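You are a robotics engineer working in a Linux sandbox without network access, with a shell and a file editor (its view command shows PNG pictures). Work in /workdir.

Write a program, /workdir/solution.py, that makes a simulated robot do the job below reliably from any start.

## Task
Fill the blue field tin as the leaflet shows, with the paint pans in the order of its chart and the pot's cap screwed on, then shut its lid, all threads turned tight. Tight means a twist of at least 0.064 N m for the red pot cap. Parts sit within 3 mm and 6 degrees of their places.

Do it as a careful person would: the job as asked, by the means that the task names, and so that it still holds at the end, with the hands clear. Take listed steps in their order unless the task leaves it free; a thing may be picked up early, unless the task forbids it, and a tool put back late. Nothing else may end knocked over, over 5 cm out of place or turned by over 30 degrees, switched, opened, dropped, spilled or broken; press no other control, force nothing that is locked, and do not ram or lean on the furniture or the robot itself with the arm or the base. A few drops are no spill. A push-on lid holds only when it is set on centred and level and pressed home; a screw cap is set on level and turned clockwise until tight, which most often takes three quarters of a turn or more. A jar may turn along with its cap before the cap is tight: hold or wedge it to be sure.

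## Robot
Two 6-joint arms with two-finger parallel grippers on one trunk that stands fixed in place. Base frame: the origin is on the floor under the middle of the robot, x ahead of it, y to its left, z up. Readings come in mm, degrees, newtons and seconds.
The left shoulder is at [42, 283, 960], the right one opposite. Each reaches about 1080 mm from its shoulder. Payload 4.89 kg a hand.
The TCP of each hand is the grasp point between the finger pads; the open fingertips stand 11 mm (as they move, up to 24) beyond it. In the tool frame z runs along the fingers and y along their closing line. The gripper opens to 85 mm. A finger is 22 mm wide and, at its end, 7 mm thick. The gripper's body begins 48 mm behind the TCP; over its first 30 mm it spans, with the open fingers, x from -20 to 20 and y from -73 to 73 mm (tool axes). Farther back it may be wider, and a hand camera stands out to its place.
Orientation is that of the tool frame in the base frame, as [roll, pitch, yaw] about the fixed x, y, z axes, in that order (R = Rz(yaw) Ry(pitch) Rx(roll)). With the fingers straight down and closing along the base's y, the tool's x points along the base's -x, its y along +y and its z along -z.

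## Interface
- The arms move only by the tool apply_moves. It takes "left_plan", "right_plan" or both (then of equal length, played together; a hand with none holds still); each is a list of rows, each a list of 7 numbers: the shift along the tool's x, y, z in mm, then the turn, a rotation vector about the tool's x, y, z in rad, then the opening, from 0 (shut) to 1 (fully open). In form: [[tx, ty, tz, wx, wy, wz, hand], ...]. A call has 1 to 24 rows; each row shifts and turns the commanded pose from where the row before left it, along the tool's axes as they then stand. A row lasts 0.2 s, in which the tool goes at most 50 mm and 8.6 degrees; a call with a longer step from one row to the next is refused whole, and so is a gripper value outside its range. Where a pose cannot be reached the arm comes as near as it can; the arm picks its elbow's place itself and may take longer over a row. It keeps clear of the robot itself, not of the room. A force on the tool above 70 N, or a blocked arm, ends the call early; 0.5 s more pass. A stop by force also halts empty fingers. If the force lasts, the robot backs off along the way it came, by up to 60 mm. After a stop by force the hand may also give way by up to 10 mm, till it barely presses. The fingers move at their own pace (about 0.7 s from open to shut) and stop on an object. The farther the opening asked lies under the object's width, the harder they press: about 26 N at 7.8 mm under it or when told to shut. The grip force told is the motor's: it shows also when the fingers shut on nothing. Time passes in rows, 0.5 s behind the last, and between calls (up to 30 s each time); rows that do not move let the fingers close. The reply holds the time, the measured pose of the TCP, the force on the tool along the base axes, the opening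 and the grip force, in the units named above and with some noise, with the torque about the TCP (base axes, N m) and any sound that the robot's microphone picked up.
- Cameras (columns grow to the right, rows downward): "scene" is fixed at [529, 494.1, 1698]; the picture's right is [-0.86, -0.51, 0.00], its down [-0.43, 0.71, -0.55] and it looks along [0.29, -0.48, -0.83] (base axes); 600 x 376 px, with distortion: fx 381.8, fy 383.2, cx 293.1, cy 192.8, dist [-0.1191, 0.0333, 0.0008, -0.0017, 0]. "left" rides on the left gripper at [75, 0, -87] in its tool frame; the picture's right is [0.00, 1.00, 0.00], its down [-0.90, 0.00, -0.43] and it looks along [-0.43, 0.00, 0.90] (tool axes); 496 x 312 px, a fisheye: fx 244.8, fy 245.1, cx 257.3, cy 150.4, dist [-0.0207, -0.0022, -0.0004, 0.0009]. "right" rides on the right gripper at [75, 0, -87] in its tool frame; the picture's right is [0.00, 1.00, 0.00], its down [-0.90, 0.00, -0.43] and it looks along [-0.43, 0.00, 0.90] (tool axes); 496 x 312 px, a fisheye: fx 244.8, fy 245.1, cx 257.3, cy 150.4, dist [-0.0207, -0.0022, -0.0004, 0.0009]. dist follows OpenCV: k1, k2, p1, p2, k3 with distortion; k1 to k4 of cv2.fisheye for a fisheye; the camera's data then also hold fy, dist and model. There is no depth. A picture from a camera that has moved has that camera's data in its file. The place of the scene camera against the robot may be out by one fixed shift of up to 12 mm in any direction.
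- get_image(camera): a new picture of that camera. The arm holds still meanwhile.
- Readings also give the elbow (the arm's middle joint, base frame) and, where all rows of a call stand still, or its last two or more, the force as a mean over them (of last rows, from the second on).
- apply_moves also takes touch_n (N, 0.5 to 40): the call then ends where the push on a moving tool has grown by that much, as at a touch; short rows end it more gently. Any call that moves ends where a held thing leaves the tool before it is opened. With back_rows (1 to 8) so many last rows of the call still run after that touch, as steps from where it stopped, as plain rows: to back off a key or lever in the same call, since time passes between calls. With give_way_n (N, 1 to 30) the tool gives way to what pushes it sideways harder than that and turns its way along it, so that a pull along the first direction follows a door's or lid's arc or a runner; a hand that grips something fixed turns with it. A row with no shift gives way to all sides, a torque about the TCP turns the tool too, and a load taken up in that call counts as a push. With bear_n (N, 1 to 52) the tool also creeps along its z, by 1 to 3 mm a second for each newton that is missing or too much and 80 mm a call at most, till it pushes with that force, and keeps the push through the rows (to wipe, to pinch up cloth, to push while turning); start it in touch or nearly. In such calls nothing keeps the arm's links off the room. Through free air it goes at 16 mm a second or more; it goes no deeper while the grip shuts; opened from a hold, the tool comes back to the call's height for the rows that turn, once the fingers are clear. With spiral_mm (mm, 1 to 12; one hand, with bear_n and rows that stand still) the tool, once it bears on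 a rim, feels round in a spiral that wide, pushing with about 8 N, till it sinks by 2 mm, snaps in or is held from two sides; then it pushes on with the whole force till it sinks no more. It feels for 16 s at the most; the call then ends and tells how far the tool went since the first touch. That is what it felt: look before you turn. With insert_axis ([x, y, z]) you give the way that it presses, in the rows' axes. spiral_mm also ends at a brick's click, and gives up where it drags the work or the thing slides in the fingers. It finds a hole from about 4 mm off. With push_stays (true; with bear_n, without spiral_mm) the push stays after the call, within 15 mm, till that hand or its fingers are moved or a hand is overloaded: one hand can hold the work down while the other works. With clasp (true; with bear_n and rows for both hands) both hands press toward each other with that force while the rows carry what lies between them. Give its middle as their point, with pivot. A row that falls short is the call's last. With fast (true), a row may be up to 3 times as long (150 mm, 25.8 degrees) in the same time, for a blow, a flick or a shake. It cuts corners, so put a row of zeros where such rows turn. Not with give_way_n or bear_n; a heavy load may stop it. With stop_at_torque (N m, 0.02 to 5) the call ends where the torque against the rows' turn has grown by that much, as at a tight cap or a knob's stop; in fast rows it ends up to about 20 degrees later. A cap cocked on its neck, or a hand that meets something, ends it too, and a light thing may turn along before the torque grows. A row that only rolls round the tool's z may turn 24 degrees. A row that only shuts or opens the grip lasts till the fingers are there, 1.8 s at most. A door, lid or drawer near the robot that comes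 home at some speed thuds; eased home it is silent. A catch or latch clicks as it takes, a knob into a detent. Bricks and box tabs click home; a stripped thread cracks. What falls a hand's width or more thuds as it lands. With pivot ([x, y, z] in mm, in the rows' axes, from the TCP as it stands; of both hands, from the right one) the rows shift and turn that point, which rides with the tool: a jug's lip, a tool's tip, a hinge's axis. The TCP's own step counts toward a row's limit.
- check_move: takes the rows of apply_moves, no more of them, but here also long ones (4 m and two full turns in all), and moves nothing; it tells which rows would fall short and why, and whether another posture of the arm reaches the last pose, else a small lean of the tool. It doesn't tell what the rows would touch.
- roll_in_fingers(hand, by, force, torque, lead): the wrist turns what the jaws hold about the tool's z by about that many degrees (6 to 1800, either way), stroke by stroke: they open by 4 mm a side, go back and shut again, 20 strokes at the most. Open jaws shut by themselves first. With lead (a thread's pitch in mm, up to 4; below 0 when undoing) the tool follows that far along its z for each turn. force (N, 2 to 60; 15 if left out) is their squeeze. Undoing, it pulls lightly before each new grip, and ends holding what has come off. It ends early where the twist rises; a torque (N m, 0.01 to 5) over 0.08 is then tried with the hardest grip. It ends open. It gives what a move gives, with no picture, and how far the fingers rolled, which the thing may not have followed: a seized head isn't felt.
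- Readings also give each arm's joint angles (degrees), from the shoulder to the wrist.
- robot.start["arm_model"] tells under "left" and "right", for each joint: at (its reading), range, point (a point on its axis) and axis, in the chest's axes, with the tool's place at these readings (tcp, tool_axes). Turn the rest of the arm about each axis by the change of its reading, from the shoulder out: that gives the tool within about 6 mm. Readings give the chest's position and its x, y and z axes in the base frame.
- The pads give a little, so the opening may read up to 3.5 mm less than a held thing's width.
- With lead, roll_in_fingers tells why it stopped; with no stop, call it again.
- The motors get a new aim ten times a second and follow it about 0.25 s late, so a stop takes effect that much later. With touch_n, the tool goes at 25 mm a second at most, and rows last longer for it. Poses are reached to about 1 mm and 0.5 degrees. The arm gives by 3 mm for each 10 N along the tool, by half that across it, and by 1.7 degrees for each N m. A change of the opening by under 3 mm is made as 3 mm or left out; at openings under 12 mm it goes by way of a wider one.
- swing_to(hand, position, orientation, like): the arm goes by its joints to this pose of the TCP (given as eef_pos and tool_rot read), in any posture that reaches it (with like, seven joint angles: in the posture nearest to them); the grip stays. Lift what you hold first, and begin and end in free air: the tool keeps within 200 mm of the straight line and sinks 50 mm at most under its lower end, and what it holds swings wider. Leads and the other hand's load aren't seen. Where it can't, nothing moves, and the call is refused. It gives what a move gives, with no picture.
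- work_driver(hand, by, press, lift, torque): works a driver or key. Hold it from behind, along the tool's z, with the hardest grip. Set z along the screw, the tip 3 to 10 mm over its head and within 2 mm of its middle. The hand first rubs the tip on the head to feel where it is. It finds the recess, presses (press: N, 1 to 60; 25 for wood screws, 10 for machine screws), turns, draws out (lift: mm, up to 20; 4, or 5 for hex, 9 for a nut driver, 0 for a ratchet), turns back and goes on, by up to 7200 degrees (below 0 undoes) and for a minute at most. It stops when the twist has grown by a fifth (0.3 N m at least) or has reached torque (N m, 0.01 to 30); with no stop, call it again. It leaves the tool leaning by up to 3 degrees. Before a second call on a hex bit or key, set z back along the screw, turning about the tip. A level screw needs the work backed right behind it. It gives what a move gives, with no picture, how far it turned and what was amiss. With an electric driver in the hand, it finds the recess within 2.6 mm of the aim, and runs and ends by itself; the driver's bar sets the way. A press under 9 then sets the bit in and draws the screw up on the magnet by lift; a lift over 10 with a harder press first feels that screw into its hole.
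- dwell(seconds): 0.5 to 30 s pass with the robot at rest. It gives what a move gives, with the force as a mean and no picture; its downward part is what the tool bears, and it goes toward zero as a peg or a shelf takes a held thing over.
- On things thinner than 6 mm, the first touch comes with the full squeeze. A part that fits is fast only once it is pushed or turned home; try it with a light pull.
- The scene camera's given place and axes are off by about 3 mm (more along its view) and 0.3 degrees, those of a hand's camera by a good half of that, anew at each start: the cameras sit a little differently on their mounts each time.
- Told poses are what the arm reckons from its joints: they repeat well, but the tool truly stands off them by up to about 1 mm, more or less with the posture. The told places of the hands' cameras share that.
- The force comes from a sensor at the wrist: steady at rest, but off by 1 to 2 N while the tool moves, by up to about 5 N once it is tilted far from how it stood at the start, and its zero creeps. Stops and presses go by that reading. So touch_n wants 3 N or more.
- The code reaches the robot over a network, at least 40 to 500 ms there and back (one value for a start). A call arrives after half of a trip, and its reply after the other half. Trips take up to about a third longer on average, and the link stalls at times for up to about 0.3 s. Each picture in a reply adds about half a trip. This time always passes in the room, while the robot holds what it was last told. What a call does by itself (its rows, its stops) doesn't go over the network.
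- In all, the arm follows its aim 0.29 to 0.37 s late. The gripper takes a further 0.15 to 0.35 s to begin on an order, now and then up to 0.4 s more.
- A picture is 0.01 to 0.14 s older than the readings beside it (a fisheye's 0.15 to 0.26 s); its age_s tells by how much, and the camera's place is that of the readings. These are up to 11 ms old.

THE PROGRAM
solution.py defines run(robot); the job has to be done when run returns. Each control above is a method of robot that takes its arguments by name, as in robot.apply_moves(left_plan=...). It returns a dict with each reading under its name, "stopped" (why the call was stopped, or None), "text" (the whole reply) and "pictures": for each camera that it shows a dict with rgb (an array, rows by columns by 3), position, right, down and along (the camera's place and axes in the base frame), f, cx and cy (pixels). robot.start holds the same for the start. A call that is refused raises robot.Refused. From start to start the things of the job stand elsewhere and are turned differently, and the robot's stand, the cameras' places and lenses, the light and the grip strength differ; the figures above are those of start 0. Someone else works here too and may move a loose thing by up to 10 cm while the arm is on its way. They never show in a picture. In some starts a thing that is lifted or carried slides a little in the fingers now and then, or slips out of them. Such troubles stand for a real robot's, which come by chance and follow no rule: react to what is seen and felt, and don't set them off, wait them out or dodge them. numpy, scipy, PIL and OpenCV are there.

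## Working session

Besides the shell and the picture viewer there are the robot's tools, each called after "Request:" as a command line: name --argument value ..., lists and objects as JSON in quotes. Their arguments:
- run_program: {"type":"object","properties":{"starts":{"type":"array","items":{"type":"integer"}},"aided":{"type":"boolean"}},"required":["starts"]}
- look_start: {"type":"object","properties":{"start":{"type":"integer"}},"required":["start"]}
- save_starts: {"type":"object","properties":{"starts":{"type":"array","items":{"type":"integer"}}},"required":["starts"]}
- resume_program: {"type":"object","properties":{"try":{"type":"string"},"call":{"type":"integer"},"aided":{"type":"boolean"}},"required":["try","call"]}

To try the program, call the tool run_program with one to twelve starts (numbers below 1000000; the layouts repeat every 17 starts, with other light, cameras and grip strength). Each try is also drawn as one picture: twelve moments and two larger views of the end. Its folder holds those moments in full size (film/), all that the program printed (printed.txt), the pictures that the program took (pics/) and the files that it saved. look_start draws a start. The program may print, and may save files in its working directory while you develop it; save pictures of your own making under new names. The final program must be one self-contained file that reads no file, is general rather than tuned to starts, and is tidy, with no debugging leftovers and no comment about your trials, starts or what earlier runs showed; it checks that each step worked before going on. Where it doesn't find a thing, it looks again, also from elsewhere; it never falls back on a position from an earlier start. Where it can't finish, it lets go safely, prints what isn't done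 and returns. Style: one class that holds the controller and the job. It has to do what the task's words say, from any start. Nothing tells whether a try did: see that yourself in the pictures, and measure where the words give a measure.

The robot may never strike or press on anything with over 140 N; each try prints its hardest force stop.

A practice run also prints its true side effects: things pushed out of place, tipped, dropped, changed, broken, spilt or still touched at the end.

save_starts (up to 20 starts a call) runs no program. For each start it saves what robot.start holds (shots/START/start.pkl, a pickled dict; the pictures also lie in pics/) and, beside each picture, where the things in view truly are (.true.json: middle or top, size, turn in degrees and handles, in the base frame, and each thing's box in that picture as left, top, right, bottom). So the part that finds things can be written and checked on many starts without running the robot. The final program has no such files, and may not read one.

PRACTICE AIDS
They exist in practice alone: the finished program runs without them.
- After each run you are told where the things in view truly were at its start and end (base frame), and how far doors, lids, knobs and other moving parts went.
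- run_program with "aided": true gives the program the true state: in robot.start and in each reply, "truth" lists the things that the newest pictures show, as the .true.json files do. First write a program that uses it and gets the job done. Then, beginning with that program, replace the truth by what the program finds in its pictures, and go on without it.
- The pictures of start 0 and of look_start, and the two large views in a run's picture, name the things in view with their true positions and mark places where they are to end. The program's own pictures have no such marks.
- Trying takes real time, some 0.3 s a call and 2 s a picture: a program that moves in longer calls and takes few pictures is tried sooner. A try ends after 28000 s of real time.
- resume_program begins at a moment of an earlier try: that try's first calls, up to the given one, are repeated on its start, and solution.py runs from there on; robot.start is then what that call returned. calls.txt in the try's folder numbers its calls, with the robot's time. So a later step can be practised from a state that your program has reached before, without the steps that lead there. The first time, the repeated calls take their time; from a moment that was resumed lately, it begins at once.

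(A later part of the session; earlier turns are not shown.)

View /workdir/my/m040_last.png

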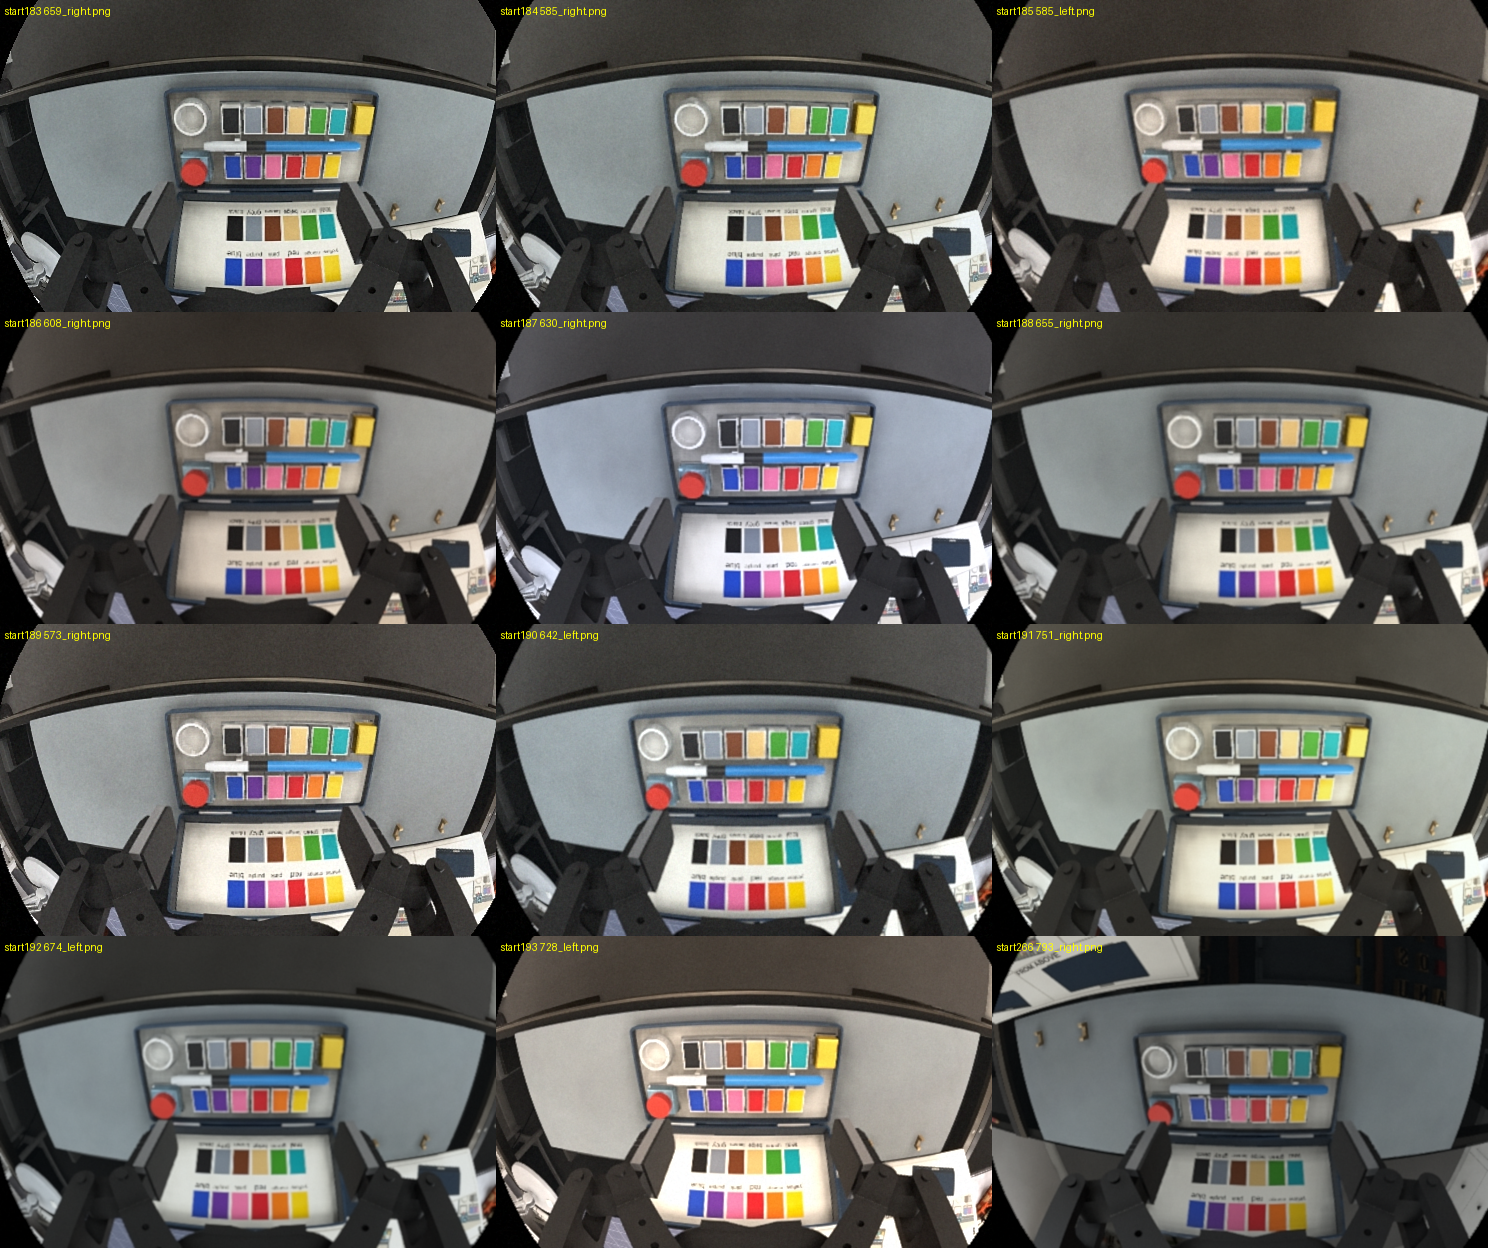

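View /workdir/my/m040_end0.png

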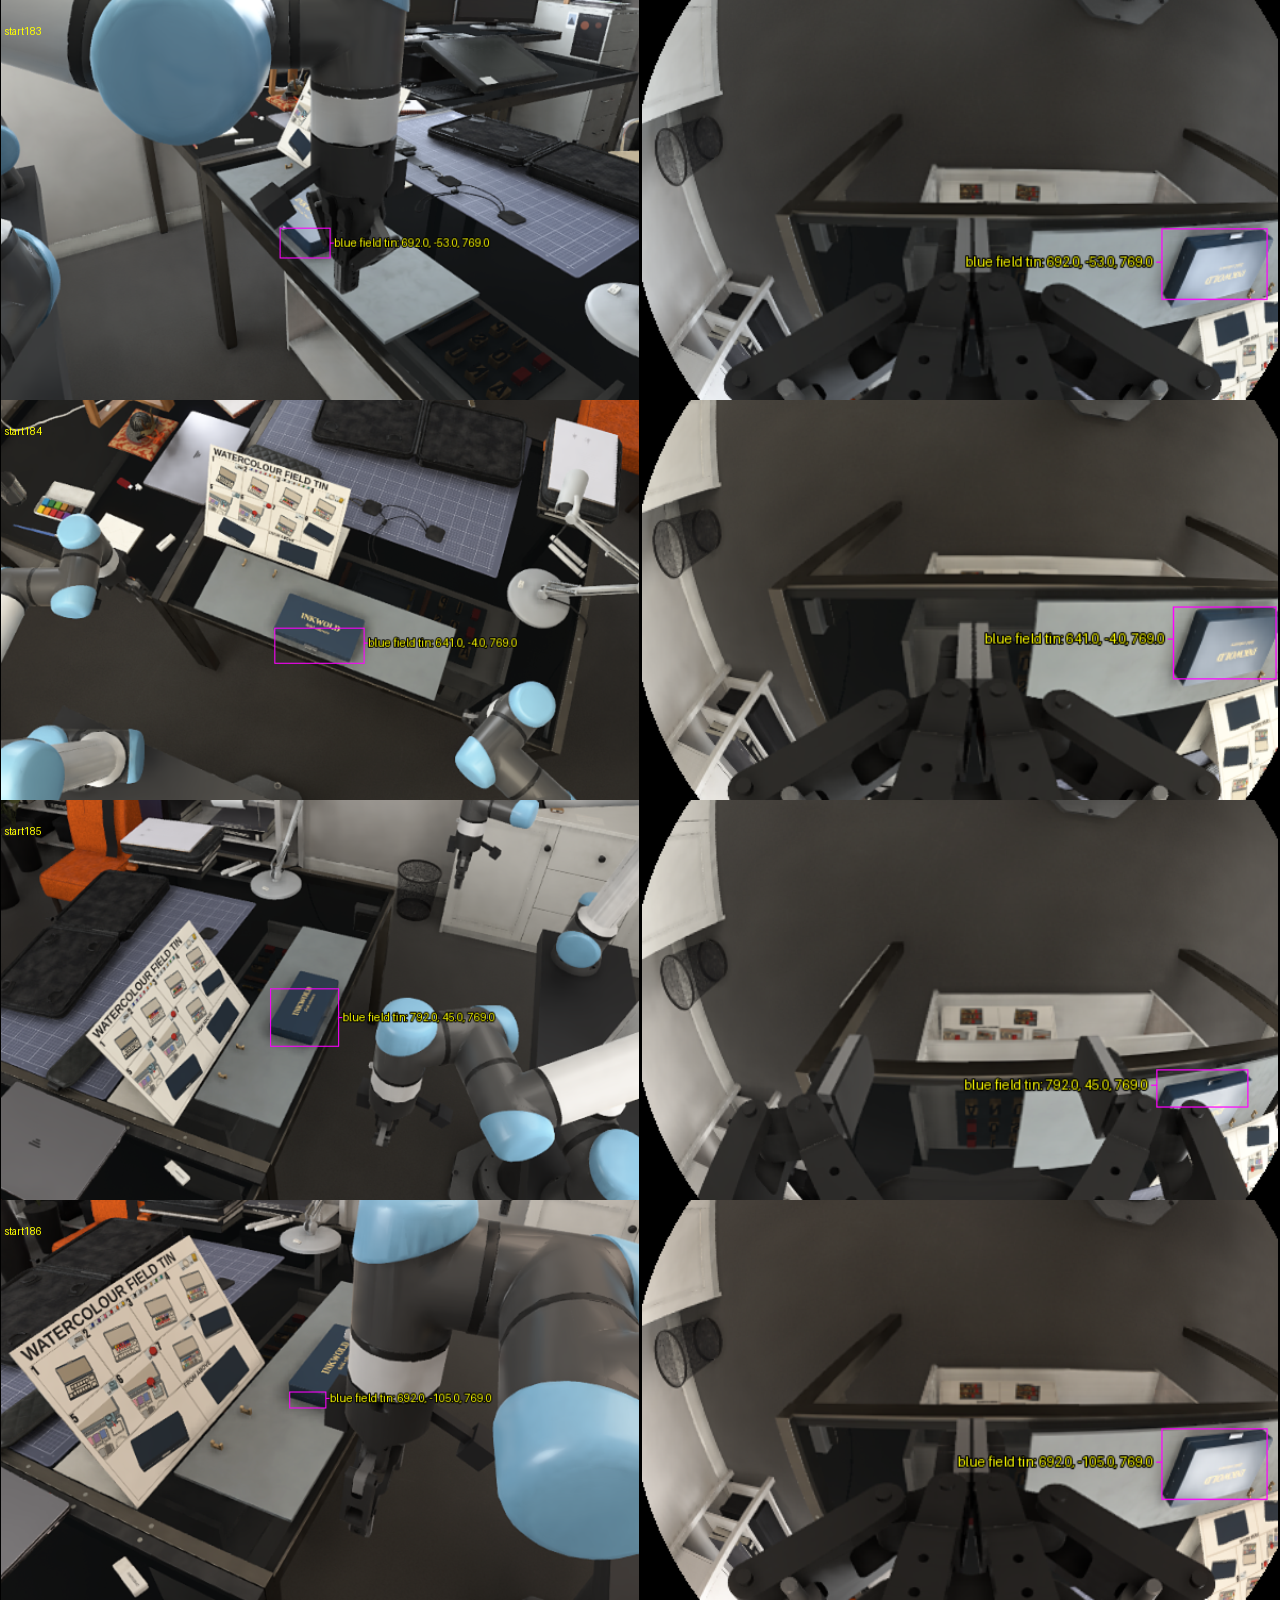

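View /workdir/my/m040_end1.png

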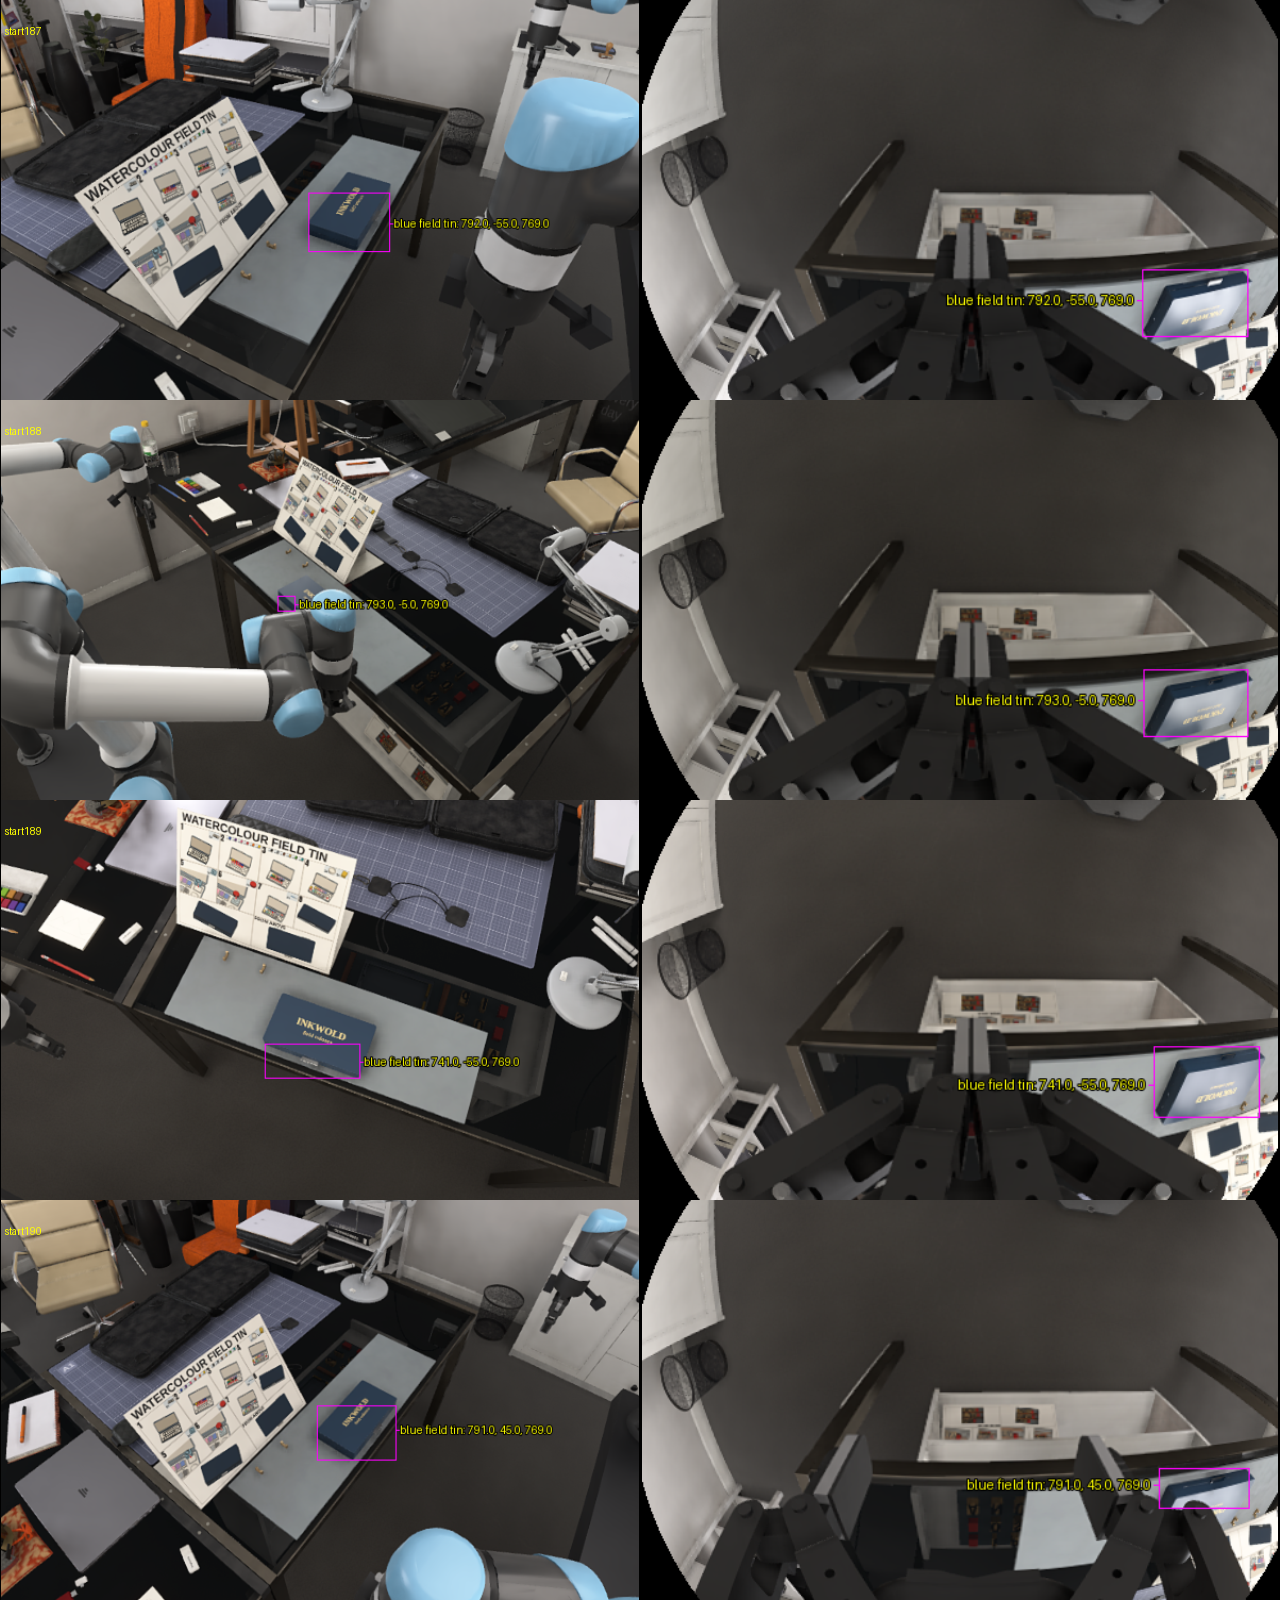

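View /workdir/my/m040_end2.png

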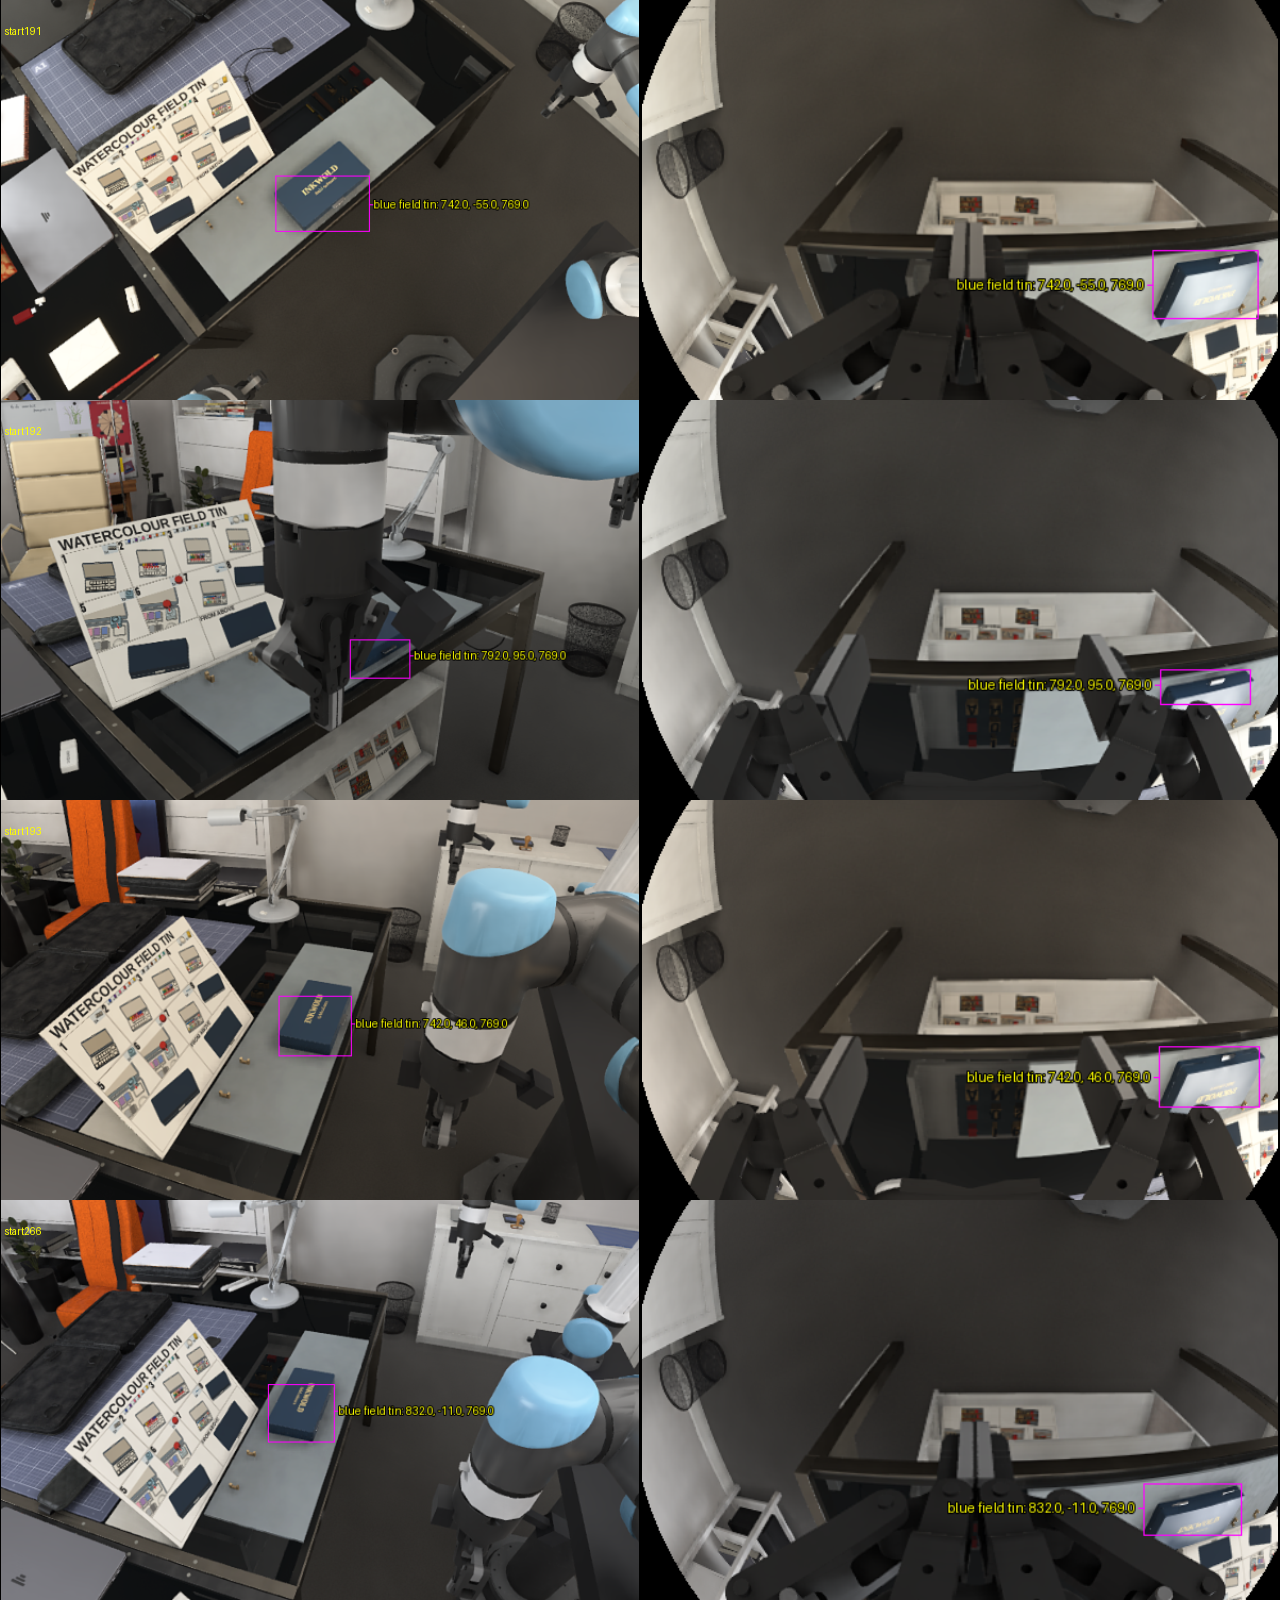

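```bash
cd /workdir && for r in runs/040_*; do cmp -s solution.py $r/solution.py && echo -n "same " || echo -n "DIFF "; done; echo; grep -nE "open\(|imwrite|pickle|truth|\.save\(|start [0-9]|TODO|debug" solution.py | head; grep -n "^class \|^def run\|^import\|^from" solution.py; python3 -m py_compile solution.py && echo ok
```

```text
same same same same same same same same same same same same 
6:import itertools
7:from types import SimpleNamespace
9:import cv2
10:import numpy as np
11:from scipy import ndimage
12:from scipy.optimize import linear_sum_assignment
13:from scipy.spatial.transform import Rotation
728:class Setback(Exception):
732:class Impasse(Setback):
736:class Packer:
1783:def run(robot):
ok
```

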